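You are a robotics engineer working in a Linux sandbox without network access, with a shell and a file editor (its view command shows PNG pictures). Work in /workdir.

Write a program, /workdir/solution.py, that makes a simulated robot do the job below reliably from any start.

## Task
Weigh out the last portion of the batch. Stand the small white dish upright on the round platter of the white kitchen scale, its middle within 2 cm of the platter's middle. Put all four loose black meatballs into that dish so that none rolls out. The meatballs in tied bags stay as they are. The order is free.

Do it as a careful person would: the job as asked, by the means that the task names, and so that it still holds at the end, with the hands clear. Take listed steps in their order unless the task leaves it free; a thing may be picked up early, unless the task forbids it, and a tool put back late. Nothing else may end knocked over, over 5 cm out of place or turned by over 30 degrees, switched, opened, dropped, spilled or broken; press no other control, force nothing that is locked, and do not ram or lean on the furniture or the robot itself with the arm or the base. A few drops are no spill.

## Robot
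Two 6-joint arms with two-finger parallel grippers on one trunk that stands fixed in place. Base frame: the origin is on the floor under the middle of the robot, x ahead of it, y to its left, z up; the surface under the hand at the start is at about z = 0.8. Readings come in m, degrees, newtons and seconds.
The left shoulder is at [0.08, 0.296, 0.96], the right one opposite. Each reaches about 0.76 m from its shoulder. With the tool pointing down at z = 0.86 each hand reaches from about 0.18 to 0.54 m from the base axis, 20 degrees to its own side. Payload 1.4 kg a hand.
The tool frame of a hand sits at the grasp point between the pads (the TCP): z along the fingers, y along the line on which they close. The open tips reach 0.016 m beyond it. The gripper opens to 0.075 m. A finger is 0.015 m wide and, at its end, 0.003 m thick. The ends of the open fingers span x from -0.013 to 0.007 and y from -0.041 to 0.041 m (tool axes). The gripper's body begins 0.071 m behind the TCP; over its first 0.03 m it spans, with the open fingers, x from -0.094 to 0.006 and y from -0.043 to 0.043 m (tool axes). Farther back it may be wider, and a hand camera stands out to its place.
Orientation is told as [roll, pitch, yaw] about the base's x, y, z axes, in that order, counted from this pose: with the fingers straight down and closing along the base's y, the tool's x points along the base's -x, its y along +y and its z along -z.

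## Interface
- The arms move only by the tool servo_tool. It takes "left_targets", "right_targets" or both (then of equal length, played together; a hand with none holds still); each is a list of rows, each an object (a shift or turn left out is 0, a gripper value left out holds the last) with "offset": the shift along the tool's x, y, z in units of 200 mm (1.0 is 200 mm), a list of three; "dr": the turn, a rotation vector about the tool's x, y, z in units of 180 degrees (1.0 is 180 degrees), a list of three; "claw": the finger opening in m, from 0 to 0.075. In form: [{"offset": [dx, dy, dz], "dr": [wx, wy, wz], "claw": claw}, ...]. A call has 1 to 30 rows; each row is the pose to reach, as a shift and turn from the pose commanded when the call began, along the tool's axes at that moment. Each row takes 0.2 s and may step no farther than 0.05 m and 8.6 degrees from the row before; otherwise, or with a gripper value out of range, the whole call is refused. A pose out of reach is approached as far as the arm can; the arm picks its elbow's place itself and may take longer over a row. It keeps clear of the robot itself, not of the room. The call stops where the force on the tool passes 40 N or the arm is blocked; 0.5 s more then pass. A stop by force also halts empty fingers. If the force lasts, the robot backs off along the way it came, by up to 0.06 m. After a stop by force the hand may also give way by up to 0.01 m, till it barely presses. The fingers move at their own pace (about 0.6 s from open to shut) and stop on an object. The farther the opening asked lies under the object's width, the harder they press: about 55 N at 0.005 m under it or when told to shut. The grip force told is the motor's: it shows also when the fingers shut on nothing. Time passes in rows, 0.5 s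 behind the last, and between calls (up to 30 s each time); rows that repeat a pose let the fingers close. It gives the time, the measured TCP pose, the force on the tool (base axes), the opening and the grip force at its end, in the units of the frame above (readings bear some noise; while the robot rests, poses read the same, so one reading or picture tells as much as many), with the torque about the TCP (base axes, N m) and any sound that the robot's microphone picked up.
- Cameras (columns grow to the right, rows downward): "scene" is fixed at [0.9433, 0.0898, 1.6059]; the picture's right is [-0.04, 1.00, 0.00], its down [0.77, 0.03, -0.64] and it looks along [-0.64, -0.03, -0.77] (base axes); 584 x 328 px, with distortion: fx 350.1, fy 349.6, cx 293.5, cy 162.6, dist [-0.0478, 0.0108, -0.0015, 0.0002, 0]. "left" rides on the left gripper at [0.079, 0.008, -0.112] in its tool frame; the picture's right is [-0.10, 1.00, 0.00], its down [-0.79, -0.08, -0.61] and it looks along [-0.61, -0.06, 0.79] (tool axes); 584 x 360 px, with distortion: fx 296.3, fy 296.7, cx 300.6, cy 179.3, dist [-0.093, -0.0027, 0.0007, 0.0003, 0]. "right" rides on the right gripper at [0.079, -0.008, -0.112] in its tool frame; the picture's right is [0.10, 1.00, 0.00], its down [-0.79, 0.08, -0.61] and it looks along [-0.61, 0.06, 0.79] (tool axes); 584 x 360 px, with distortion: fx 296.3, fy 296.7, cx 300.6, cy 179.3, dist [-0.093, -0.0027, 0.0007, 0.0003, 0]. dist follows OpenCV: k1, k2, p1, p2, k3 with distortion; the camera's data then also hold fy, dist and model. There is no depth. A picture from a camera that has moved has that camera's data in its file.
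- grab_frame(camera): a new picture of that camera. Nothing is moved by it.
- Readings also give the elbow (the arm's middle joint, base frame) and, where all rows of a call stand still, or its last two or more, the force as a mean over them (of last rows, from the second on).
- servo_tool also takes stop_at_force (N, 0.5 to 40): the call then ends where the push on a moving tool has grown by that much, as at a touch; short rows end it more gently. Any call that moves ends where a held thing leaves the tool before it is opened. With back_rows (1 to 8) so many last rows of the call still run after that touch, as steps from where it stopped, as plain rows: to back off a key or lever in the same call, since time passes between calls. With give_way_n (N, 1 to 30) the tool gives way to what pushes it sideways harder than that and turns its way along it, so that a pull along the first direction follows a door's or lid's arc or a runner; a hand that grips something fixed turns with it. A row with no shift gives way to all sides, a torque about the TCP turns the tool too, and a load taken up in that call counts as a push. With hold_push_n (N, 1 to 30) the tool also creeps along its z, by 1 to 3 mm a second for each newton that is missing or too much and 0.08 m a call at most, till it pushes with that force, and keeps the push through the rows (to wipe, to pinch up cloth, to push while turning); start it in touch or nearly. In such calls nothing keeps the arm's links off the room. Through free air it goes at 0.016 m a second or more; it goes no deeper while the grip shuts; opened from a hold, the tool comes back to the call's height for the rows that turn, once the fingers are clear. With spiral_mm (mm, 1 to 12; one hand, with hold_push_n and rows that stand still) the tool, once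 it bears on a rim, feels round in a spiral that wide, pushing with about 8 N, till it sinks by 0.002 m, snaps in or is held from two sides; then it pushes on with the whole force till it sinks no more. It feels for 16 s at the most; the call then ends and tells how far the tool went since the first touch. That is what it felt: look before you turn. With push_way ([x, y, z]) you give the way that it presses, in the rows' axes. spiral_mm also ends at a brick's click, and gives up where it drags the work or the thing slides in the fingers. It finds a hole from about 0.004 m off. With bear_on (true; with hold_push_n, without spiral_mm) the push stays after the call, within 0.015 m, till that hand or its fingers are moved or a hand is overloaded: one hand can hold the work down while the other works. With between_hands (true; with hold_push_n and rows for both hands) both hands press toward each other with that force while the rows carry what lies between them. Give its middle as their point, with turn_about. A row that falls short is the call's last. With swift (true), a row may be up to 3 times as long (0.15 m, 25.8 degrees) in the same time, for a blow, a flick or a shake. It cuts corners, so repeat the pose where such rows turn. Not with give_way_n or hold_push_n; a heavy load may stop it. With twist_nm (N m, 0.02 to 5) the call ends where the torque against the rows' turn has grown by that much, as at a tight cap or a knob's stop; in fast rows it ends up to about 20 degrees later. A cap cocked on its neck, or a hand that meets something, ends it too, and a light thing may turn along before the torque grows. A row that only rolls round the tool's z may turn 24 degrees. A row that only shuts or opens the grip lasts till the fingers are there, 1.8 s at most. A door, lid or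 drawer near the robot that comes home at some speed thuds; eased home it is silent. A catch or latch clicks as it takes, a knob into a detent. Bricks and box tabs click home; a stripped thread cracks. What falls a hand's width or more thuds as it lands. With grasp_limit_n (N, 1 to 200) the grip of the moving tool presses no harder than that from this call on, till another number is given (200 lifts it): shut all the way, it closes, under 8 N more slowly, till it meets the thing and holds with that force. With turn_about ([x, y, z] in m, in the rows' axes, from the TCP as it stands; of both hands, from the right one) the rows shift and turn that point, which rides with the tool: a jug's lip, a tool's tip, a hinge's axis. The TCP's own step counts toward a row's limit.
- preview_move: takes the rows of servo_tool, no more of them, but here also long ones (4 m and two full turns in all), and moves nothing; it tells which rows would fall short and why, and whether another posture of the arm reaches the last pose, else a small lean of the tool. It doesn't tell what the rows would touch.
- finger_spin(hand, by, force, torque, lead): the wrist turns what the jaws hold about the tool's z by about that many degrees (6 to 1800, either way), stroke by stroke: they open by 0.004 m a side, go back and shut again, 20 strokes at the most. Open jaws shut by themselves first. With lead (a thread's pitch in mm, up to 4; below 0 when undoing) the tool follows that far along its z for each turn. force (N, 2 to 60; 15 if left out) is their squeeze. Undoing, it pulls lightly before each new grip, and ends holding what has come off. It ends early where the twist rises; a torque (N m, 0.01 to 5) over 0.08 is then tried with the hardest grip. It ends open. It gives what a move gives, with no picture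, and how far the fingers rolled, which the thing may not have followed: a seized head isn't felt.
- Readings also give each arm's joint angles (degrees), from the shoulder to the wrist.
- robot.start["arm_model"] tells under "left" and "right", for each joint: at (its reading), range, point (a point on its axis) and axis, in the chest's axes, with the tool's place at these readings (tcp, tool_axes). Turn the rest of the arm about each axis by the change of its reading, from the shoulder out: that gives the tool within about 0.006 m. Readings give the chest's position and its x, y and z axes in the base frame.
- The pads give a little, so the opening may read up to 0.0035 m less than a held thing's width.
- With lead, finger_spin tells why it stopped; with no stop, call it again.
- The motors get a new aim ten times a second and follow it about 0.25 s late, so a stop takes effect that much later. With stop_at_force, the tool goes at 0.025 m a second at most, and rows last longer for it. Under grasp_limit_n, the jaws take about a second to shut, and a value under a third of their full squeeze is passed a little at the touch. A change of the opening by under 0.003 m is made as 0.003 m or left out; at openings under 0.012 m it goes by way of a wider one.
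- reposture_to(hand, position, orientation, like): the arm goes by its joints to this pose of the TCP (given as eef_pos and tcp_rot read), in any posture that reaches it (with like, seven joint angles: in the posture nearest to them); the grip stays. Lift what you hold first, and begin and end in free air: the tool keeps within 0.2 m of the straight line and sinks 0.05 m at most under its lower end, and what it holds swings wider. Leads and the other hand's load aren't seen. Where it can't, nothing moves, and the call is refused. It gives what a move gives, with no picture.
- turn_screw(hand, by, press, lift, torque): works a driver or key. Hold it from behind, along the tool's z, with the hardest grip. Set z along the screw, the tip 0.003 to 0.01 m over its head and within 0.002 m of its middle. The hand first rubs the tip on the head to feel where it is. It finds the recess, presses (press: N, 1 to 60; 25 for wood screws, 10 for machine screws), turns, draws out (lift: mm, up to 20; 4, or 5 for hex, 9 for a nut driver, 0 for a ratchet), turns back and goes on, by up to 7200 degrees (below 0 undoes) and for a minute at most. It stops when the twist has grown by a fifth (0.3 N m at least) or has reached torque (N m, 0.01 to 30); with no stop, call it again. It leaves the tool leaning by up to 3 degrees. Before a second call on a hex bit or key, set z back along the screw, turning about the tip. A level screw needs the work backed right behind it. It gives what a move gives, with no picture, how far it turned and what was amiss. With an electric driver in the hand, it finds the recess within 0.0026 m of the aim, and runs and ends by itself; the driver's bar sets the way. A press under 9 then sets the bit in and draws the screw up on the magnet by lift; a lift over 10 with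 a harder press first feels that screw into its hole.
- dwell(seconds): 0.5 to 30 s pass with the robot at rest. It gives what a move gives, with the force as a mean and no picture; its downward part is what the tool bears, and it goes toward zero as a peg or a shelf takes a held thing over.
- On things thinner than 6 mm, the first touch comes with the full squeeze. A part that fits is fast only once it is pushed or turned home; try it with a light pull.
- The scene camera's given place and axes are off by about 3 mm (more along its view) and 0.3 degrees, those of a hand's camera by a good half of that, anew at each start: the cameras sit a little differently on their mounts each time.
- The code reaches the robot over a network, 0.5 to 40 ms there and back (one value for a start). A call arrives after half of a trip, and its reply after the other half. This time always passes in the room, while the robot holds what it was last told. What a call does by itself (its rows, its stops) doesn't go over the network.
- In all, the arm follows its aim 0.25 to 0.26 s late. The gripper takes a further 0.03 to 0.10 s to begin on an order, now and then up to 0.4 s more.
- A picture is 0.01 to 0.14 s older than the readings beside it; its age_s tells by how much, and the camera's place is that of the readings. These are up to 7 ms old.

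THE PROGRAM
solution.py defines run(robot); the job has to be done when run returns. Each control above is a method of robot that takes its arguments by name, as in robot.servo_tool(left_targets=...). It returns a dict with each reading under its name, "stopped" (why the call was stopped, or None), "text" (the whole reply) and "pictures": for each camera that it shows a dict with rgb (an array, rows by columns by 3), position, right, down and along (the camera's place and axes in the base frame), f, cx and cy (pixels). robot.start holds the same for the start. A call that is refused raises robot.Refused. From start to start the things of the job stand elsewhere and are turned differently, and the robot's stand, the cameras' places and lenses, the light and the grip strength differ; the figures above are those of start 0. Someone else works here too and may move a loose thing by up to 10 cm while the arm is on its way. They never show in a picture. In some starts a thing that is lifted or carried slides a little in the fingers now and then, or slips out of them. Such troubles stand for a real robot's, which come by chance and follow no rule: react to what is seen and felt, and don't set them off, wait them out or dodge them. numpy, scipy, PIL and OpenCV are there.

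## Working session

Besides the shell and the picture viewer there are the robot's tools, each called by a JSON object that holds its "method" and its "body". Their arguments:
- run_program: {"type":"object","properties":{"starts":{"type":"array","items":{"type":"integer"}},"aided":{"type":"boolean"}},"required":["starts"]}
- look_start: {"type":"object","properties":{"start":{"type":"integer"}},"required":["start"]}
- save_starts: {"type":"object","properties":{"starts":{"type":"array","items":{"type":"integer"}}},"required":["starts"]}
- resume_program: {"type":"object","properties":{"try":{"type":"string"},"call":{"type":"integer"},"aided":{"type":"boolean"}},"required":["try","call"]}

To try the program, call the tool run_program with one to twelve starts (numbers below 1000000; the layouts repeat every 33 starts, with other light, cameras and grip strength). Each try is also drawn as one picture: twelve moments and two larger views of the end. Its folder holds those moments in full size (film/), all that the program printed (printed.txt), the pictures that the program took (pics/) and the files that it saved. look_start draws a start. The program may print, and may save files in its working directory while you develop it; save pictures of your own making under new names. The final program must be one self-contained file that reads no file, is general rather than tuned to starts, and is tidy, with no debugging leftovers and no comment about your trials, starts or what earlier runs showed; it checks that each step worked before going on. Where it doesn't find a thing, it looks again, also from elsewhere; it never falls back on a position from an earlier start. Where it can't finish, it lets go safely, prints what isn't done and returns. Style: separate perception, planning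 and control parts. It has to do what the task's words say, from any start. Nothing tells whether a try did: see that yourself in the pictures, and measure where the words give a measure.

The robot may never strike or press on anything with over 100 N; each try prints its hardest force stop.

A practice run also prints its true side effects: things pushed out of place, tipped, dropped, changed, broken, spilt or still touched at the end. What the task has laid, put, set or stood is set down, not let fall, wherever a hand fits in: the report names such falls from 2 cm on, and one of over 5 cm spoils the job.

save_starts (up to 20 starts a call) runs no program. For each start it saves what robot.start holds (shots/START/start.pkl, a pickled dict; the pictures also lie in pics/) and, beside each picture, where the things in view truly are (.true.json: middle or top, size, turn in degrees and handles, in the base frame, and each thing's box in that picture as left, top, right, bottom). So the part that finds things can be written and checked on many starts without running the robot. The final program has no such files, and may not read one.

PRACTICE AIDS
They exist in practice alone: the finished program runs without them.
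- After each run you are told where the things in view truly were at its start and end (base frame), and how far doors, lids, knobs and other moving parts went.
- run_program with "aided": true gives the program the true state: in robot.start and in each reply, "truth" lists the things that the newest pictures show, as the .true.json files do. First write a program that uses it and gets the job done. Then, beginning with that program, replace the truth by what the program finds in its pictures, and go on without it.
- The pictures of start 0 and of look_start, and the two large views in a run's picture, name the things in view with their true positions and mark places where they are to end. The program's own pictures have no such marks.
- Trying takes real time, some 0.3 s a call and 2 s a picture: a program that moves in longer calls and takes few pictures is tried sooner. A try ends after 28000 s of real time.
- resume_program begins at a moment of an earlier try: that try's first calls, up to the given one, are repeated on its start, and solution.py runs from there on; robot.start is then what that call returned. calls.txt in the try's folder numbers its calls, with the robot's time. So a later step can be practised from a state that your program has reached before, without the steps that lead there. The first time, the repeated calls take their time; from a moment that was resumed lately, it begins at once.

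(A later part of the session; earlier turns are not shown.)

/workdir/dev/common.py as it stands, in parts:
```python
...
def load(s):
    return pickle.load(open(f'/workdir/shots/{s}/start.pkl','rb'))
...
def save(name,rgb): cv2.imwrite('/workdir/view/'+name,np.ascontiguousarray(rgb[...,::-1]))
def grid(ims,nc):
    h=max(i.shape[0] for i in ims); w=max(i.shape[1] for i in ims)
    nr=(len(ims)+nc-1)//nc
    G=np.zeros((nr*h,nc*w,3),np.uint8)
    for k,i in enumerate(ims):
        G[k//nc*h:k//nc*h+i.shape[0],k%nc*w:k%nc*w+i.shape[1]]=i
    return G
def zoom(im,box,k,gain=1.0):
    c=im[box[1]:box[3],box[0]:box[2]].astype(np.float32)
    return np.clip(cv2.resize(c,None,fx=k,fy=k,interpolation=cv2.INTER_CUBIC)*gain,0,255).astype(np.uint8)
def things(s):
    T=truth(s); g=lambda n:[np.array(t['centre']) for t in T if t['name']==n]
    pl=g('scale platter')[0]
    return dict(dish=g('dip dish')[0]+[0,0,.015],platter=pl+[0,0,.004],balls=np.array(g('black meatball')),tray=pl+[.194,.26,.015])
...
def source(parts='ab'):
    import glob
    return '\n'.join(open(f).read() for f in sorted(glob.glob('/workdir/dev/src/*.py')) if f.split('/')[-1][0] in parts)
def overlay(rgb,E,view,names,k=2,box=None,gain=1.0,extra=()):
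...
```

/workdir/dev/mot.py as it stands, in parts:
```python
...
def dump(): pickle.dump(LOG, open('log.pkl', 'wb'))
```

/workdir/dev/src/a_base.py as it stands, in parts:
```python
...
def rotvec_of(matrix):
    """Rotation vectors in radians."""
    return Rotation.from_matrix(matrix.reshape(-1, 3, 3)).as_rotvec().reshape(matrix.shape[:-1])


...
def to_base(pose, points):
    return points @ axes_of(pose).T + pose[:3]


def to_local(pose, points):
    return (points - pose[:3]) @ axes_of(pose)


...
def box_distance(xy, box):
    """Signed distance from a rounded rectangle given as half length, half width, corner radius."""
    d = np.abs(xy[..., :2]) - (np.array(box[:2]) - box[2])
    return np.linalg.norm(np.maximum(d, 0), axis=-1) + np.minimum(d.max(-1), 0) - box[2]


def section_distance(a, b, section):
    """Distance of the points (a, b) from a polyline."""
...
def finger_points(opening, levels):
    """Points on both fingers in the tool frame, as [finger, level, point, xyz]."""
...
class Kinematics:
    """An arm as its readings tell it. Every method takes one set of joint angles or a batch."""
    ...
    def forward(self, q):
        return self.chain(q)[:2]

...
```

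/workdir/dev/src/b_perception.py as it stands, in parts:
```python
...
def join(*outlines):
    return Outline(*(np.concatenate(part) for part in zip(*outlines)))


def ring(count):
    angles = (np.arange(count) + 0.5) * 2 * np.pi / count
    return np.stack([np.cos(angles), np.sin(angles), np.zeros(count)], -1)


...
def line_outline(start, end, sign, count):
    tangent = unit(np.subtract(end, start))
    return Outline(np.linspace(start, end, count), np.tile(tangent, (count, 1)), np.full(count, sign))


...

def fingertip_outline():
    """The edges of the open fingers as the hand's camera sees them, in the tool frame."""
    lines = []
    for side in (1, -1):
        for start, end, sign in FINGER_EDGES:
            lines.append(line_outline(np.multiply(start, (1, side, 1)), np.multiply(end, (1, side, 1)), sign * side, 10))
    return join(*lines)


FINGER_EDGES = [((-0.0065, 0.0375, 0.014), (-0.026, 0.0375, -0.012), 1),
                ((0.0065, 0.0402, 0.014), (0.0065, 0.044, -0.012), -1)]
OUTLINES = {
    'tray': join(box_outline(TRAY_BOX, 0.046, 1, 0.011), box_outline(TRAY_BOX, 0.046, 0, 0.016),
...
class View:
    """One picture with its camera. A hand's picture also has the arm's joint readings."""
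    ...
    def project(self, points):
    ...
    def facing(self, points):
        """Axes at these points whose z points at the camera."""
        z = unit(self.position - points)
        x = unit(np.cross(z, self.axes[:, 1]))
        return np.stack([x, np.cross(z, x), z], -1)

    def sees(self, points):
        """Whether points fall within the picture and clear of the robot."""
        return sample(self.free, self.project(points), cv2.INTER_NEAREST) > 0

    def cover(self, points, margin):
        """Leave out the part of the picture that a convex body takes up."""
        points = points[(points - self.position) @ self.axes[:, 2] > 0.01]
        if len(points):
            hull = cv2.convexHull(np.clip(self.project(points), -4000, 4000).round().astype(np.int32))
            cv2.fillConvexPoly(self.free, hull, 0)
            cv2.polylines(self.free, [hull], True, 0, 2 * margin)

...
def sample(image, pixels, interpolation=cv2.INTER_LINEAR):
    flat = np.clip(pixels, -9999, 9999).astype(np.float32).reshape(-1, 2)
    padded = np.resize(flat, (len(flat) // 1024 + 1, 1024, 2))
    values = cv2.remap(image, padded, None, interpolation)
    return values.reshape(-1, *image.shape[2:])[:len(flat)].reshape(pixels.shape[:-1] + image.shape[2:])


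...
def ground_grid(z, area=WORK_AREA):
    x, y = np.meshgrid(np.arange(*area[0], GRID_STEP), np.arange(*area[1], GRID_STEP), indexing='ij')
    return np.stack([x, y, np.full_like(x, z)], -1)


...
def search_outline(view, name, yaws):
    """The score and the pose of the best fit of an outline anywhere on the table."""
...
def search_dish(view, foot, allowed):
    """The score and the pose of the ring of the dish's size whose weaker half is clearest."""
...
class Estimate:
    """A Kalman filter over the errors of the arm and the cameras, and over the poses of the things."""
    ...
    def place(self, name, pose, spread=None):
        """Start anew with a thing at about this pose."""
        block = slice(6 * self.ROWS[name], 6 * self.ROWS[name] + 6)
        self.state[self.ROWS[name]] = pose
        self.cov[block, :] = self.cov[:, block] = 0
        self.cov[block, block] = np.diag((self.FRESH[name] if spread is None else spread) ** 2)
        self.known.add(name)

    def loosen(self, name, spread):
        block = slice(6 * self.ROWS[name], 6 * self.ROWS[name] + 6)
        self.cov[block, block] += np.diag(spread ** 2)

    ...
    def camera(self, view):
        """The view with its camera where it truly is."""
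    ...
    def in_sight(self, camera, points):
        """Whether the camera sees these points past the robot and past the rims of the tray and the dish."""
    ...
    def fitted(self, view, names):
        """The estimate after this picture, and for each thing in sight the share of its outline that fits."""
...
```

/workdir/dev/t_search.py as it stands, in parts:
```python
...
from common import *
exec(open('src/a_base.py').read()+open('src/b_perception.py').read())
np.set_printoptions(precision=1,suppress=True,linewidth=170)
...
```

View /workdir/view/a.png

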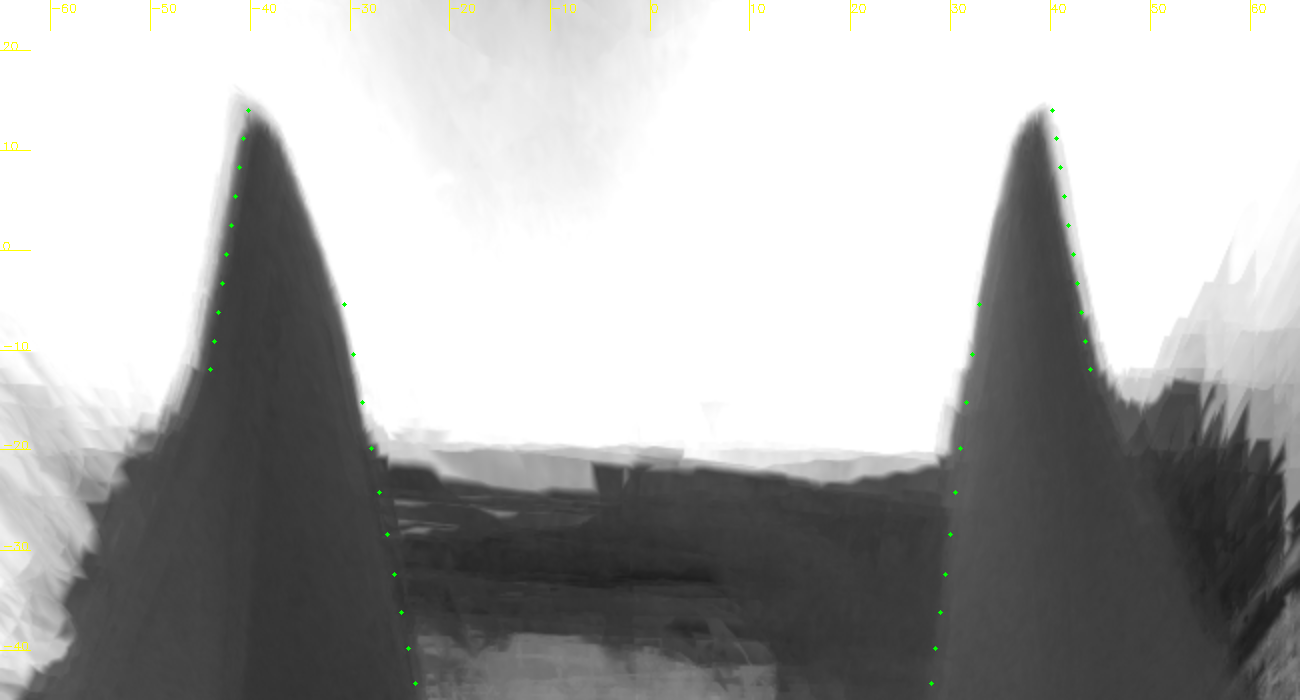

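```bash
cd /workdir/dev; cat > /tmp/a.py <<'E'
import sys,time; sys.path.insert(0,'/workdir/dev')
from common import *
exec(source())
np.set_printoptions(precision=2,suppress=True,linewidth=170)
def tool_of(r): return np.array(r['left_eef_pos']),Rotation.from_euler('xyz',r['left_tcp_rot'],degrees=True).as_matrix()@DOWN_POSE
for s in (4,6,8):
    st=load(s); K=Kinematics(st,'left'); A=[];B=[];C=[]
    for tag,cam,r,rd in pickle.load(open(f'../runs/005_start{s}/log.pkl','rb')):
        v=View(r['pictures']['left']); p,R=tool_of(rd); q=np.array(rd['left_joint angles'])[K.used]; p2,R2=K.forward(q)
        nom=np.array([[-.1,1,0],[-.79,-.08,-.61],[-.61,-.06,.79]]).T; nom=Rotation.from_matrix(nom).as_matrix()
        A.append(np.r_[(v.position-p)@R*1e3,np.degrees(rotvec_of(R.T@v.axes@nom.T))]); B.append(np.r_[(v.position-p2)@R2*1e3,np.degrees(rotvec_of(R2.T@v.axes@nom.T))])
        C.append(np.r_[(p-p2)*1e3,np.degrees(rotvec_of(R@R2.T))])
    for n,X in(('pose',A),('joints',B),('pose-fk',C)): print(s,n,np.mean(X,0),np.std(X,0))
print(r['pictures']['left']['position'],r['pictures']['left']['right'],rd['left_eef_pos'],rd['left_tcp_rot'],rd['left_joint angles'])
M=[]
for s in range(33):
    st=load(s); K=Kinematics(st,'left'); q=np.array(st['left_joint angles'])[K.used]
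    v=View(st['pictures']['left'],q); E=Estimate(K); E2,sup=E.fitted(v,['fingers'])
    M.append(np.r_[E2['mount'][:3]*1e3,E2['mount'][3:],sup['fingers'],np.sqrt(np.diag(E2.cov))[12:15]*1e3])
M=np.array(M); print(M[:12]); print(M.mean(0),M.std(0))
E
python3 /tmp/a.py
```

```text
4 pose [  79.22    8.02 -113.02    0.01   -0.13   -0.09] [0.21 0.24 0.13 0.04 0.04 0.03]
4 joints [  79.17    8.14 -113.2     0.01   -0.11   -0.08] [0.25 0.25 0.22 0.04 0.05 0.03]
4 pose-fk [ 0.03  0.12  0.17  0.    0.01 -0.01] [0.21 0.16 0.32 0.04 0.06 0.03]
6 pose [  78.7     7.44 -112.65    0.08   -0.14   -0.14] [0.21 0.23 0.13 0.04 0.03 0.03]
6 joints [  78.75    7.53 -112.8     0.05   -0.14   -0.15] [0.22 0.21 0.24 0.05 0.06 0.04]
6 pose-fk [-0.07  0.21  0.1   0.02 -0.01  0.02] [0.17 0.23 0.34 0.04 0.06 0.04]
8 pose [  78.56    7.44 -112.58    0.11   -0.1    -0.09] [0.21 0.25 0.21 0.04 0.04 0.03]
8 joints [  78.55    7.44 -112.69    0.11   -0.12   -0.09] [0.27 0.32 0.33 0.05 0.05 0.04]
8 pose-fk [-0.04  0.02  0.1  -0.   -0.01  0.  ] [0.22 0.22 0.4  0.05 0.05 0.05]
[0.4  0.15 1.06] [0.49 0.87 0.02] [0.4987, 0.0988, 0.9744] [-0.3, -17.4, -24.1] [24.6, 46.8, 0.0, 39.4, 76.4, 89.9, 0.4]
[[-1.78 -0.28 -0.79  0.01 -0.08  0.01  0.19  0.73  0.91  1.74]
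 [-1.23 -1.2  -0.96  0.05 -0.06  0.01  0.11  0.67  0.92  1.59]
 [ 0.63 -1.33 -1.43  0.06  0.03  0.01  0.25  0.59  0.84  1.18]
 [ 2.09 -0.98 -1.4   0.04  0.1  -0.01  0.13  0.83  1.04  1.78]
 [-0.21 -0.71 -1.94  0.04  0.01  0.03  0.46  0.58  0.75  1.08]
 [ 2.07 -0.6  -0.97  0.03  0.1  -0.01  0.18  0.63  0.98  1.2 ]
 [ 2.8  -1.25 -1.19  0.06  0.13 -0.01  0.14  0.63  0.96  1.68]
 [-1.07 -1.02 -1.4   0.05 -0.03  0.03  0.41  0.59  0.82  1.24]
 [-0.46 -0.14  0.01 -0.   -0.01  0.01  0.18  0.77  1.17  1.6 ]
 [-1.26 -2.   -2.02  0.09 -0.05  0.03  0.3   0.59  0.8   1.16]
 [-1.36 -1.17 -0.84  0.05 -0.06  0.02  0.17  0.74  0.87  1.88]
 [ 2.67 -1.44 -1.39  0.06  0.12 -0.01  0.11  0.8   1.13  1.64]]
[ 0.01 -1.11 -1.11  0.05  0.01  0.01  0.24  0.67  0.92  1.41] [1.44 0.67 0.62 0.03 0.06 0.01 0.12 0.11 0.15 0.33]
```

```bash
cd /workdir/dev; python3 - <<'E'
s=open('src/b_perception.py').read()
a=s.index('def fingertip_outline'); b=s.index('OUTLINES = {')
s=s[:a]+'''def fingertip_outline():
    """The edges of the open fingers as the hand's camera sees them, in the tool frame."""
    corners = np.array([(0.0065, 0.044, -0.012), (0.0065, 0.04, 0.0145), (0.004, 0.0378, 0.0155),
                        (-0.0065, 0.0375, 0.014), (-0.026, 0.0375, -0.012)])
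    return join(*(line_outline(a * (1, side, 1), b * (1, side, 1), -side, count)
                  for side in (1, -1) for a, b, count in zip(corners[:-1], corners[1:], (12, 3, 8, 8))))


'''+s[b:]
open('src/b_perception.py','w').write(s)
E
cat > /tmp/a.py <<'E'
import sys,time; sys.path.insert(0,'/workdir/dev')
from common import *
exec(source())
np.set_printoptions(precision=2,suppress=True,linewidth=170)
M=[];ims=[]
for s in range(33):
    st=load(s); K=Kinematics(st,'left'); q=np.array(st['left_joint angles'])[K.used]
    v=View(st['pictures']['left'],q); E=Estimate(K); E2,sup=E.fitted(v,['fingers'])
    M.append(np.r_[E2['mount'][:3]*1e3,E2['mount'][3:],sup['fingers'],np.sqrt(np.diag(E2.cov))[12:15]*1e3])
    if s in(0,1,3,12): ims.append(overlay(st['pictures']['left']['rgb'],E2,v,['fingers'],3,(170,110,430,230)))
M=np.array(M); print(M[:13]); print(M.mean(0),M.std(0)); save('a.png',grid(ims,2))
E
python3 /tmp/a.py
```

```text
[[ 1.9   1.34 -3.34 -0.03  0.09  0.01  0.89  0.51  0.51  0.4 ]
 [ 1.27 -1.53 -0.4   0.07  0.07  0.03  0.62  0.52  0.52  0.45]
 [-1.4   0.28 -0.09  0.02 -0.06  0.    0.81  0.51  0.5   0.41]
 [-0.4   0.4  -0.43  0.01 -0.02 -0.    0.87  0.51  0.5   0.39]
 [ 0.81  1.12  1.89 -0.02  0.04 -0.    0.79  0.51  0.5   0.4 ]
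 [-0.01 -0.25 -1.19  0.04  0.    0.02  0.84  0.51  0.5   0.4 ]
 [ 0.18 -0.6  -0.25  0.05  0.01  0.03  0.92  0.51  0.5   0.38]
 [-0.04  0.63  3.32 -0.    0.    0.02  0.82  0.5   0.5   0.4 ]
 [ 2.47  1.29  0.14 -0.02  0.12  0.    0.94  0.51  0.5   0.38]
 [-0.   -0.59  3.14  0.05  0.    0.08  0.87  0.51  0.5   0.39]
 [ 1.1   0.41 -0.86  0.01  0.05 -0.01  0.84  0.51  0.5   0.41]
 [ 0.38 -0.38 -0.09  0.04  0.02  0.05  0.82  0.51  0.5   0.41]
 [ 1.54  0.37  0.25  0.02  0.08  0.07  0.97  0.51  0.5   0.37]]
[0.51 0.04 0.78 0.02 0.03 0.02 0.82 0.51 0.5  0.41] [1.07 0.92 2.22 0.04 0.05 0.03 0.09 0.   0.01 0.02]
```

View /workdir/view/a.png

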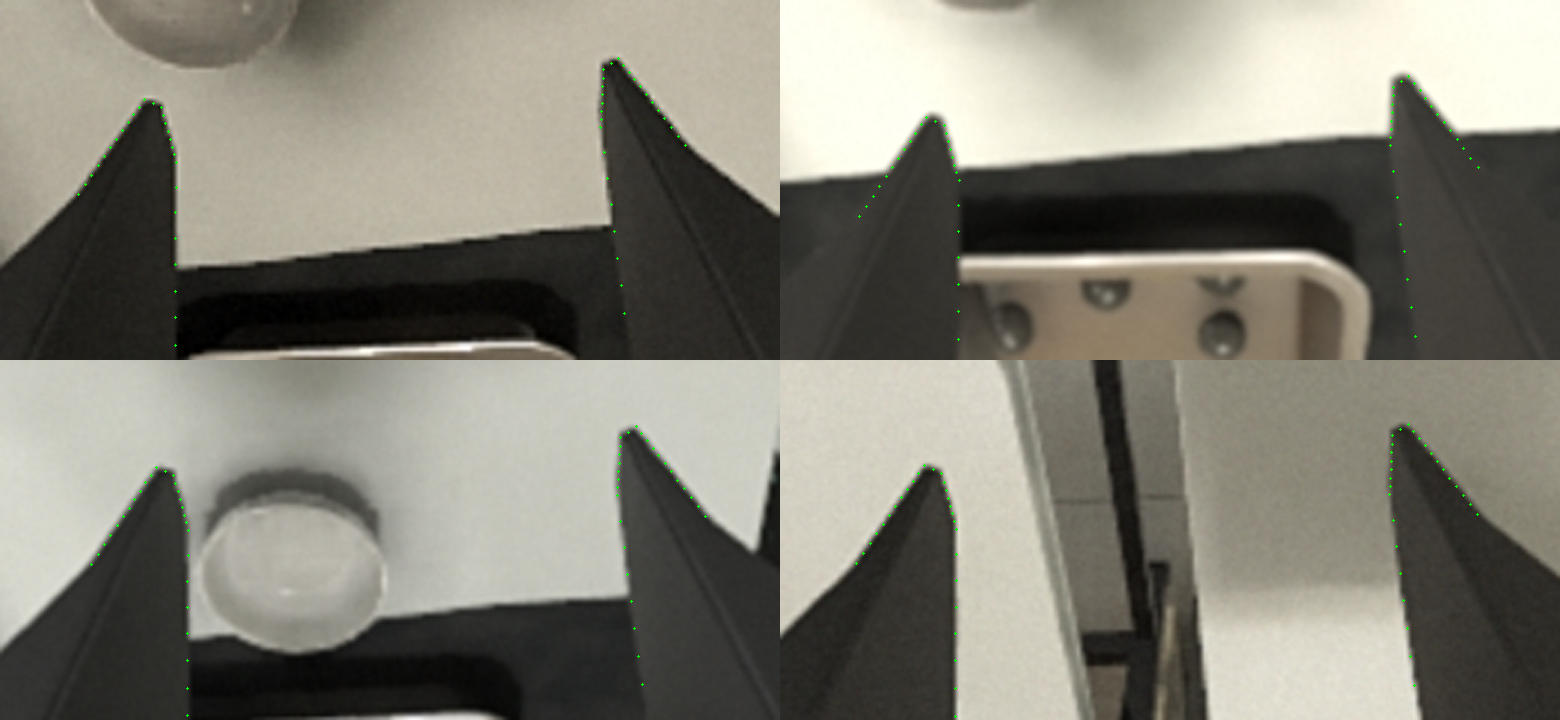

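```bash
cd /workdir/dev; cat > src/c_eyes.py <<'E'

def resting_spots(estimate, place):
    """A grid of the centres that a ball can have in the tray, in the dish, or elsewhere on the table."""
    if place == 'dish':
        local = ground_grid(0.0, ((-0.03, 0.031),) * 2).reshape(-1, 3)
        local = local[np.linalg.norm(local, axis=1) < DISH_RADIUS - BALL_RADIUS]
        heights = np.arange(0.04, 0.01, -0.0005)
        gaps = section_distance(np.linalg.norm(local, axis=1)[:, None], heights, DISH_SECTION)
        local[:, 2] = heights[(gaps < BALL_RADIUS).argmax(1)]
        return to_base(estimate['dish'], local)
    spots = ground_grid(TABLE + BALL_RADIUS).reshape(-1, 3)
    from_rim = box_distance(to_local(estimate['tray'], spots), TRAY_OPENING)
    if place == 'tray':
        return spots[from_rim < -0.018] + TRAY_FLOOR * UP
    on_scale = to_local(estimate['scale'], spots)
    spots[box_distance(on_scale - [SCALE_OFFSET, 0, 0], SCALE_BOX) < -0.005, 2] += SCALE_HEIGHT
    spots[np.linalg.norm(on_scale[:, :2], axis=1) < PLATTER_RADIUS, 2] = TABLE + PLATTER_HEIGHT + BALL_RADIUS
    return spots[(from_rim > 0.005) & (np.linalg.norm((spots - estimate['dish'][:3])[:, :2], axis=1) > 0.036)]


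def ball_outlines(camera, centres, radius, count=16):
    return centres[:, None] + radius * ring(count) @ np.swapaxes(camera.facing(centres), 1, 2)


def ball_scores(estimate, camera, spots):
    """How much each spot looks like a black ball, from -1 to 1, and the share of its outline in sight."""
    rings = [ball_outlines(camera, spots, share * BALL_RADIUS) for share in (0.4, 0.75, 1.25)]
    core, inner, outer = (sample(camera.light, camera.project(points)) for points in rings)
    visible = estimate.in_sight(camera, rings[1]) & camera.sees(rings[2])
    body = np.median(core, axis=1, keepdims=True)
    contrast = np.tanh((outer - inner) / 0.3) - 0.7 * np.tanh(np.maximum(inner - body - 0.1, 0) / 0.3)
    black = body[:, 0] < np.percentile(camera.light, 90) - 0.55
    return (contrast * visible).sum(1) / np.maximum(visible.sum(1), 11) * black, visible.mean(1)


def find_balls(estimate, camera, spots, least):
    """The centres of the balls at these spots that score at least that much, the clearest first."""
    spots, found = spots[camera.sees(spots)], []
    scores = ball_scores(estimate, camera, spots)[0]
    while scores.max(initial=0) > least:
        centre = spots[scores.argmax()]
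        distances = np.linalg.norm(spots - centre, axis=1)
        weights = np.maximum(scores - scores.max() + 0.1, 0) * (distances < 0.006)
        found.append((weights @ spots / weights.sum(), scores.max()))
        scores = scores * (distances > 1.55 * BALL_RADIUS)
    return found


def cover_hand(view, tcp, axes, opening):
    """Leave the gripper out of its own camera's picture."""
    body = np.array([(x, y, z) for x in (-0.094, 0.0065) for y in (-0.055, 0.055) for z in (-0.064, -0.09)])
    for levels in (FINGER[:3, 0], FINGER[2:, 0]):
        for finger in finger_points(opening, levels):
            view.cover(finger.reshape(-1, 3) @ axes.T + tcp, 5)
    view.cover(body @ axes.T + tcp, 5)
E
cat > t_tour.py <<'E'
import sys,time
from common import *
exec(source('abc'))
np.set_printoptions(precision=1,suppress=True,linewidth=190)
G,F=pickle.load(open('ba.pkl','rb')) if 0 else (None,None)
ims=[]
for s in map(int,sys.argv[1:]):
    st=load(s); v=View(st['pictures']['scene']); T=things(s); K=Kinematics(st,'left')
    a,sc=search_outline(v,'scale',range(-180,180,4)); b,tr=search_outline(v,'tray',range(-90,90,3)); c,di=search_dish(v,TABLE,lambda g:1)
    E=Estimate(K); E.place('scale',sc);E.place('tray',tr);E.place('dish',di); N=['scale','tray','dish']
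    E,sup=E.fitted(v,N)
    E,_=E.fitted(View(st['pictures']['left'],np.array(st['left_joint angles'])[K.used]),['fingers'])
    for tag,cam,r,rd in pickle.load(open(f'../runs/005_start{s}/log.pkl','rb')):
        q=np.array(rd['left_joint angles'])[K.used]; v=View(r['pictures']['left'],q); t=time.time()
        cover_hand(E.camera(v),*E.arm().forward(q),.075)
        E.loosen('arm',E.DRIFT['arm']); p0,R0=E.arm().forward(q)
        E,sup=E.fitted(v,N); p1,R1=E.arm().forward(q)
        off=E['tray'][:2]-T['tray'][:2]
        B=find_balls(E,E.camera(v),resting_spots(E,'tray'),.3)
        txt=''
        for c,sc in B:
            d=c[:2]-off-T['balls'][:,:2]; k=np.linalg.norm(d,axis=1).argmin(); txt+=' b%d(%.0f,%.0f)%.2f'%(k,*d[k]*1e3,sc)
        print(s,'%5s'%tag,(p1-p0)*1e3,'%.1f'%np.degrees(np.linalg.norm(rotvec_of(R1@R0.T))),' '.join('%s%.2f'%(k[0],x) for k,x in sup.items()),txt)
        if tag in('a','dish','t0','b0l','troll','s3'): ims.append(overlay(r['pictures']['left']['rgb'],E,v,N,1,extra=[c for c,_ in B]))
    print(E['joints'],E['arm'][:3]*1e3,E['arm'][3:],[(E[n][:2]-T[m][:2])*1e3 for n,m in (('scale','platter'),('tray','tray'),('dish','dish'))],'%.1f s'%(time.time()-t))
save('a.png',grid(ims,3))
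E
python3 t_tour.py 4 8
```

```text
4     a [-4.6 -8.7  1.4] 4.3 s0.85 t0.86  b0(1,-1)0.92 b3(0,-1)0.92 b2(2,-2)0.84 b1(-0,-2)0.81 b1(-27,-8)0.41 b2(24,-4)0.39
4  dish [-0.6  0.   1.1] 0.4 s0.86 t0.95 d0.91  b1(0,-1)0.62 b1(-19,11)0.45
4 dishr [-0.6  0.9  0.3] 0.2 s0.89 d0.93  b3(-4,-1)0.89 b1(-0,0)0.85 b3(-25,-10)0.50 b1(-22,-0)0.45 b0(4,2)0.34
4    t0 [-1.4 -2.1 -0.6] 0.1 s0.79 t0.82  b3(0,-0)0.94 b0(-1,0)0.90 b1(-1,0)0.79 b2(1,-2)0.74 b0(-18,-10)0.43 b1(-22,-7)0.36
4   b0h [ 0.2 -0.4  0.2] 0.1 t0.78  b3(0,-1)0.91 b0(2,-2)0.80 b1(-1,-1)0.78
4   b0l [ 0.4  0.3 -0.3] 0.2 t0.72  b0(0,-0)0.97 b3(-1,-1)0.84 b1(-1,-1)0.83 b1(-25,2)0.32
4   b1h [ 0.8  1.7 -0.4] 0.3 t0.79 
4   b1l [-0.8 -1.8 -0.7] 0.3 t0.65  b1(-0,-1)0.78 b1(-20,-4)0.49
4   b2h [ 0.9 -0.3  1.4] 0.2 t0.75  b0(0,-0)0.96 b3(0,-0)0.94 b2(0,-0)0.87 b1(-1,-1)0.56 b0(-17,11)0.52
4   b2l [-0.8  0.6 -0.2] 0.2 t0.71  b3(0,-0)0.94 b0(1,0)0.90 b2(2,-1)0.86 b1(-2,-1)0.54 b3(-23,1)0.39 b1(-10,19)0.32
4   b3h [ 0.1 -0.7 -0.1] 0.1 t0.80  b3(6,-1)0.45 b1(1,-2)0.37
4   b3l [-0.1 -0.3  0.4] 0.2 t0.72  b3(2,-1)0.90 b1(-1,-1)0.50 b1(-14,15)0.39
4 troll [ 1.6  0.9 -0.2] 0.7 t0.72 d0.66  b0(0,-1)1.00 b1(-2,-1)0.88
4    s0 [ 0.9  0.8 -0.7] 0.4 s0.74 t0.72  b1(0,-0)0.87 b1(-20,-8)0.82
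4    s1 [ 0.3  1.1 -0.9] 0.2  
4    s2 [-0.5  0.5  0.3] 0.1 s0.94 
4    s3 [-0.4 -1.5 -0.5] 0.2 s0.86 
4    s4 [-0.5 -0.4  0.7] 0.3 s0.89 
4   end [ 0.2 -1.3  0.3] 0.9 s0.85 t0.87  b3(0,-1)0.90 b0(1,0)0.90 b1(-0,-1)0.79 b2(3,-1)0.75 b1(-27,-7)0.55 b2(23,-5)0.53
[ 0.3  0.3 -0.2 -3.6  1.1  0.4] [-2.6 -1.5 -0.6] [ 0.2 -0.4  0.2] [array([-2.9, -1.6]), array([-1.9, -1.3]), array([-2.7, -1.2])] 0.4 s
8     a [ 6.1  5.2 -2.6] 2.5 s0.89 t0.85 d0.78  b3(1,-1)0.80 b0(3,-0)0.77 b3(-23,-2)0.59 b3(162,5)0.34 b0(15,-17)0.30
8  dish [ 0.3 -0.8 -0.1] 0.2 t0.78 d0.92  b3(150,10)0.46
8 dishr [0.1 1.4 2.2] 0.3 s0.92 d0.92 
8    t0 [-1.9 -5.6 -1.3] 0.5 t0.77  b3(1,-1)0.83 b1(0,-0)0.68 b1(-25,-1)0.34
8   b0h [-0.2  0.2  0.5] 0.1 t0.68  b3(1,-2)0.81 b1(-2,-1)0.79 b1(-23,1)0.57
8   b0l [ 0.1 -0.2  0. ] 0.1 t0.71  b0(-1,-1)0.92 b1(-1,-2)0.91 b3(-0,-1)0.80 b1(-29,3)0.60 b2(21,-8)0.41
8   b1h [ 0.9  3.1 -1.8] 0.3 t0.64 
8   b1l [-0.1 -2.   0.6] 0.4 t0.62  b1(1,-2)0.84
8   b2h [0.1 0.1 0.5] 0.1 t0.68  b3(0,-1)0.92 b0(1,-1)0.84 b2(2,-1)0.75 b1(-1,-1)0.52 b3(-23,1)0.42 b1(-18,15)0.30
8   b2l [-0.   0.1  1.2] 0.1 t0.70  b3(0,-1)0.94 b0(0,-0)0.89 b2(3,-1)0.68 b1(-2,-1)0.52 b3(-22,1)0.40 b1(-23,6)0.32
8   b3h [ 0.3 -0.6 -0.8] 0.2 t0.63  b1(1,-3)0.40 b1(134,-9)0.30
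8   b3l [0.1 0.3 0.3] 0.1 t0.59  b3(3,-1)0.84 b1(-12,14)0.61 b1(-19,-7)0.52 b1(1,-3)0.50
8 troll [-0.9  2.1 -0.6] 0.6 t0.79  b0(-0,-1)0.95 b1(-1,-2)0.73
8    s0 [ 1.3  0.2 -0.4] 0.2 s0.81 t0.75  b1(1,-0)0.78 b1(-21,-6)0.54
8    s1 [ 0.3  0.4 -0.9] 0.1  
8    s2 [-0.3  0.8  0.5] 0.2 s0.85 
8    s3 [ 0.1  0.2 -0.8] 0.3 s0.90 
8    s4 [-0.6 -1.6  0.2] 0.3 s0.80 
8   end [ 0.1 -1.7  1.5] 0.5 s0.87 t0.86  b0(2,0)0.92 b3(0,-1)0.84 b2(23,-6)0.59 b1(-23,-7)0.43 b3(159,-2)0.30
[0.5 0.  0.2 2.6 1.8 1. ] [ 2.  -0.3  0.7] [ 0.4 -0.4  0.8] [array([ 3.4, -1.4]), array([ 4.3, -0.5]), array([ 3.1, -0.7])] 0.4 s
```

View /workdir/view/a.png

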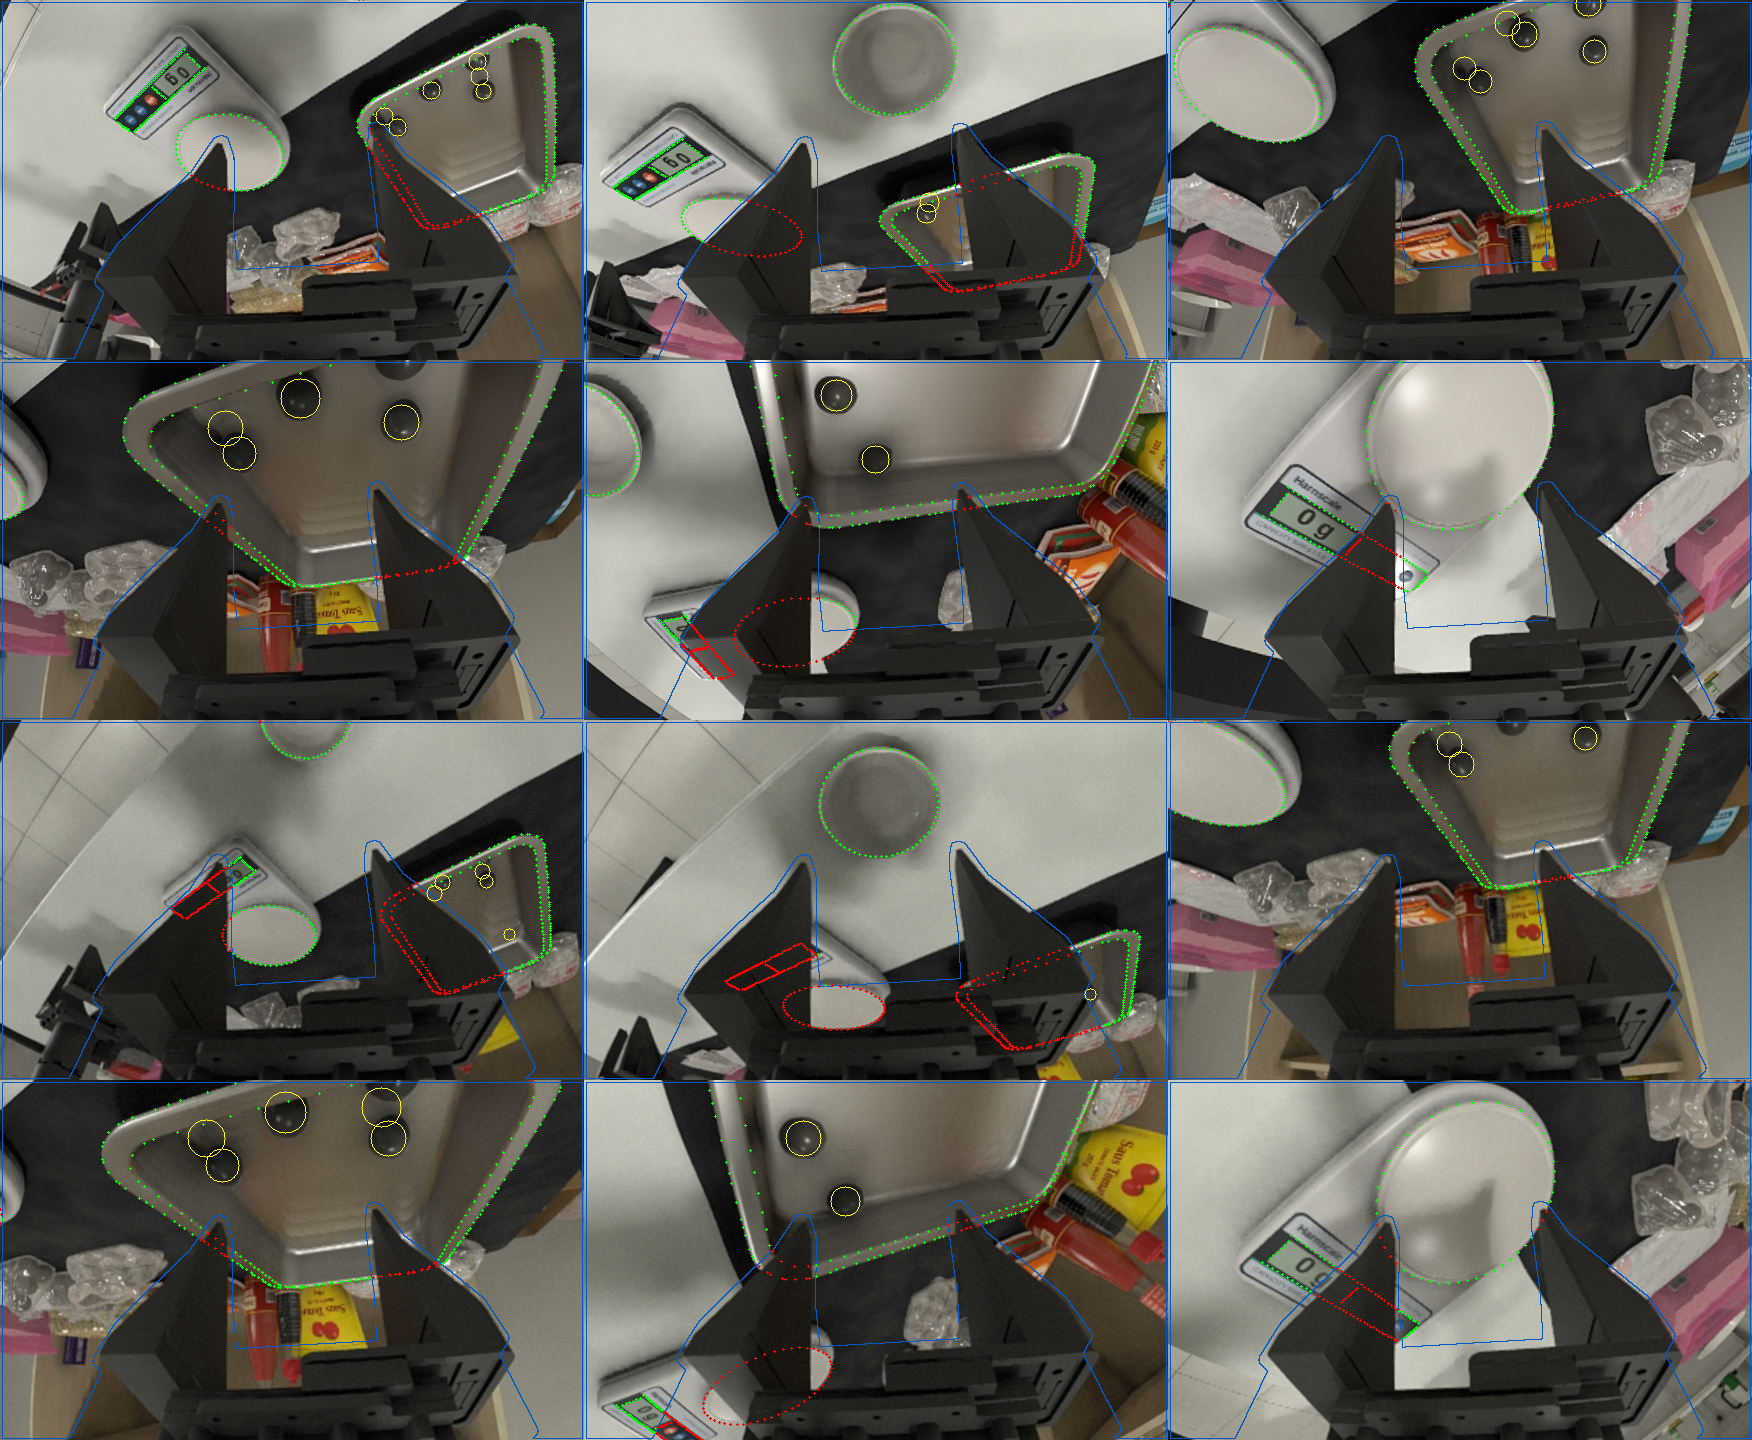

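```bash
cd /workdir/dev; cat > prep.py <<'E'
from common import *
exec(source('abc'))
out=[]
for s in range(33):
    st=load(s); v=View(st['pictures']['scene']); T=things(s); K=Kinematics(st,'left')
    a,sc=search_outline(v,'scale',range(-12,12,4)); b,tr=search_outline(v,'tray',range(-9,9,3)); c,di=search_dish(v,TABLE,lambda g:1)
    E=Estimate(K); E.place('scale',sc);E.place('tray',tr);E.place('dish',di); N=['scale','tray','dish']
    E,sup=E.fitted(v,N); out.append((s,'scene',st['pictures']['scene'],None,E.state,E.cov))
    E,_=E.fitted(View(st['pictures']['left'],np.array(st['left_joint angles'])[K.used]),['fingers'])
    if s in(4,6,8,11):
      for tag,cam,r,rd in pickle.load(open(f'../runs/005_start{s}/log.pkl','rb')):
        q=np.array(rd['left_joint angles'])[K.used]; v=View(r['pictures']['left'],q)
        cover_hand(E.camera(v),*E.arm().forward(q),.075); E.loosen('arm',E.DRIFT['arm']); E,sup=E.fitted(v,N)
        out.append((s,tag,r['pictures']['left'],q,E.state.copy(),E.cov.copy()))
pickle.dump(out,open('prep.pkl','wb'))
E
python3 prep.py
cat > t_balls.py <<'E'
import sys,time
from common import *
exec(source('abc'))
np.set_printoptions(precision=2,suppress=True,linewidth=190)
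R=[];crops=[]
for s,tag,pic,q,x,cov in pickle.load(open('prep.pkl','rb')):
    st=load(s); T=things(s); E=Estimate(Kinematics(st,'left')); E.state=x; E.known={'tray','scale','dish'}; v=View(pic,q); cam=E.camera(v)
    if q is not None: cover_hand(cam,*E.arm().forward(q),.075)
    off=E['tray'][:2]-T['tray'][:2]-[.001,.001]; B=find_balls(E,cam,resting_spots(E,'tray'),.2); got={}
    for c,sc in B:
        d=c[:2]-off-T['balls'][:,:2]; k=np.linalg.norm(d,axis=1).argmin(); ok=np.linalg.norm(d[k])<.009
        core=np.median(sample(cam.light,cam.project(ball_outlines(cam,c[None],.007))))
        R.append((q is None,ok,sc,core-np.percentile(cam.light,90),ball_scores(E,cam,c[None])[1][0],*d[k]*1e3,s))
        if ok: got[k]=sc
    if q is None:
        vis=ball_scores(E,cam,T['balls']+np.r_[off,0])[1]
        print(s,' '.join('%.2f/%.2f'%(got.get(k,0),vis[k]) for k in range(4)),'false',[round(float(r[2]),2) for r in R if r[0] and r[-1]==s and not r[1]],end=' |' if s%2==0 else '\n')
R=np.array(R,float); print()
for sc in(1,0):
  for ok in(1,0):
    X=R[(R[:,0]==sc)&(R[:,1]==ok)]
    if len(X): print('scene' if sc else 'hand',ok,len(X),'score',np.percentile(X[:,2],[0,5,50,95,100]),'dark',np.percentile(X[:,3],[0,5,50,95,100]),'err',X[:,5:7].mean(0),X[:,5:7].std(0))
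E
python3 t_balls.py
```

```text
0 0.98/1.00 0.64/1.00 0.39/1.00 0.92/1.00 false [] |1 0.87/1.00 0.87/1.00 0.38/1.00 0.94/1.00 false [0.28]
2 0.95/1.00 0.89/0.56 0.50/1.00 0.99/1.00 false [0.41, 0.4] |3 0.69/1.00 0.58/1.00 0.23/1.00 0.96/1.00 false [0.41]
4 0.72/1.00 0.52/1.00 0.00/1.00 0.95/1.00 false [0.35, 0.21] |5 0.80/1.00 0.91/1.00 0.32/1.00 0.90/1.00 false [0.51, 0.48]
6 0.63/1.00 0.90/0.62 0.25/1.00 0.95/1.00 false [0.5, 0.46, 0.42] |7 0.91/1.00 0.96/0.75 0.46/1.00 0.97/1.00 false [0.5]
8 0.84/1.00 0.60/1.00 0.00/1.00 0.90/1.00 false [0.42] |9 0.99/1.00 0.73/1.00 0.48/1.00 0.97/1.00 false []
10 0.77/1.00 0.47/1.00 0.36/1.00 0.92/1.00 false [0.24] |11 0.99/1.00 0.98/1.00 0.44/1.00 0.98/1.00 false []
12 0.84/1.00 0.83/1.00 0.44/1.00 0.95/1.00 false [0.42] |13 0.76/1.00 0.93/0.88 0.41/1.00 0.92/1.00 false [0.52, 0.47, 0.41, 0.4]
14 0.98/1.00 0.96/1.00 0.45/1.00 0.99/1.00 false [] |15 0.89/1.00 0.75/1.00 0.39/1.00 0.93/1.00 false [0.24]
16 0.94/1.00 0.99/1.00 0.36/1.00 0.98/1.00 false [0.52, 0.22, 0.2] |17 1.00/1.00 0.58/1.00 0.39/1.00 0.96/1.00 false []
18 0.93/1.00 0.79/1.00 0.34/1.00 0.94/1.00 false [0.3] |19 0.92/1.00 0.95/1.00 0.36/1.00 0.98/1.00 false [0.47]
20 0.97/1.00 0.96/1.00 0.44/1.00 0.99/1.00 false [] |21 0.86/1.00 0.61/1.00 0.31/1.00 0.96/1.00 false []
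22 0.99/1.00 0.58/1.00 0.46/1.00 0.99/1.00 false [] |23 0.95/1.00 0.95/0.62 0.41/1.00 0.97/1.00 false [0.46, 0.42]
24 0.99/1.00 0.65/1.00 0.51/1.00 0.97/1.00 false [] |25 0.92/1.00 1.00/0.69 0.47/1.00 0.99/1.00 false []
26 0.99/1.00 0.82/1.00 0.51/1.00 1.00/1.00 false [] |27 0.98/1.00 0.76/1.00 0.52/1.00 0.95/1.00 false []
28 0.96/1.00 0.53/1.00 0.38/1.00 0.98/1.00 false [] |29 0.88/1.00 0.87/1.00 0.33/1.00 0.86/1.00 false [0.41]
30 0.98/1.00 0.59/1.00 0.47/1.00 0.99/1.00 false [] |31 1.00/1.00 0.60/1.00 0.51/1.00 1.00/1.00 false []
32 0.97/1.00 0.96/0.81 0.50/1.00 0.98/1.00 false [] |
scene 1 130 score [0.23 0.36 0.9  0.99 1.  ] dark [-1.34 -1.29 -1.12 -0.99 -0.82] err [-0.28  0.39] [1.57 1.11]
scene 0 28 score [0.2  0.22 0.41 0.52 0.52] dark [-1.2  -1.15 -0.58 -0.52 -0.42] err [ 14.63 -10.63] [6.16 6.05]
hand 1 152 score [0.22 0.41 0.85 0.97 1.  ] dark [-1.55 -1.29 -1.04 -0.75 -0.53] err [1.68 0.13] [1.72 0.76]
hand 0 115 score [0.2  0.21 0.32 0.61 0.82] dark [-1.67 -1.39 -0.71 -0.54 -0.48] err [19.78  3.34] [66.47 14.11]
```

```bash
cd /workdir/dev; cat > /tmp/a.py <<'E'
import sys,time; sys.path.insert(0,'/workdir/dev')
from common import *
exec(source())
ims=[]
for s in (3,4,5,6,8,10,13,16,21,28,29,1):
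    p=load(s)['pictures']['scene']; v=View(p); T=things(s); u=v.project(T['balls'].mean(0)).astype(int)
    ims.append(zoom(p['rgb'],(u[0]-45,u[1]-32,u[0]+45,u[1]+28),5))
save('a.png',grid(ims,4))
E
python3 /tmp/a.py
```

```text
(no output)
```

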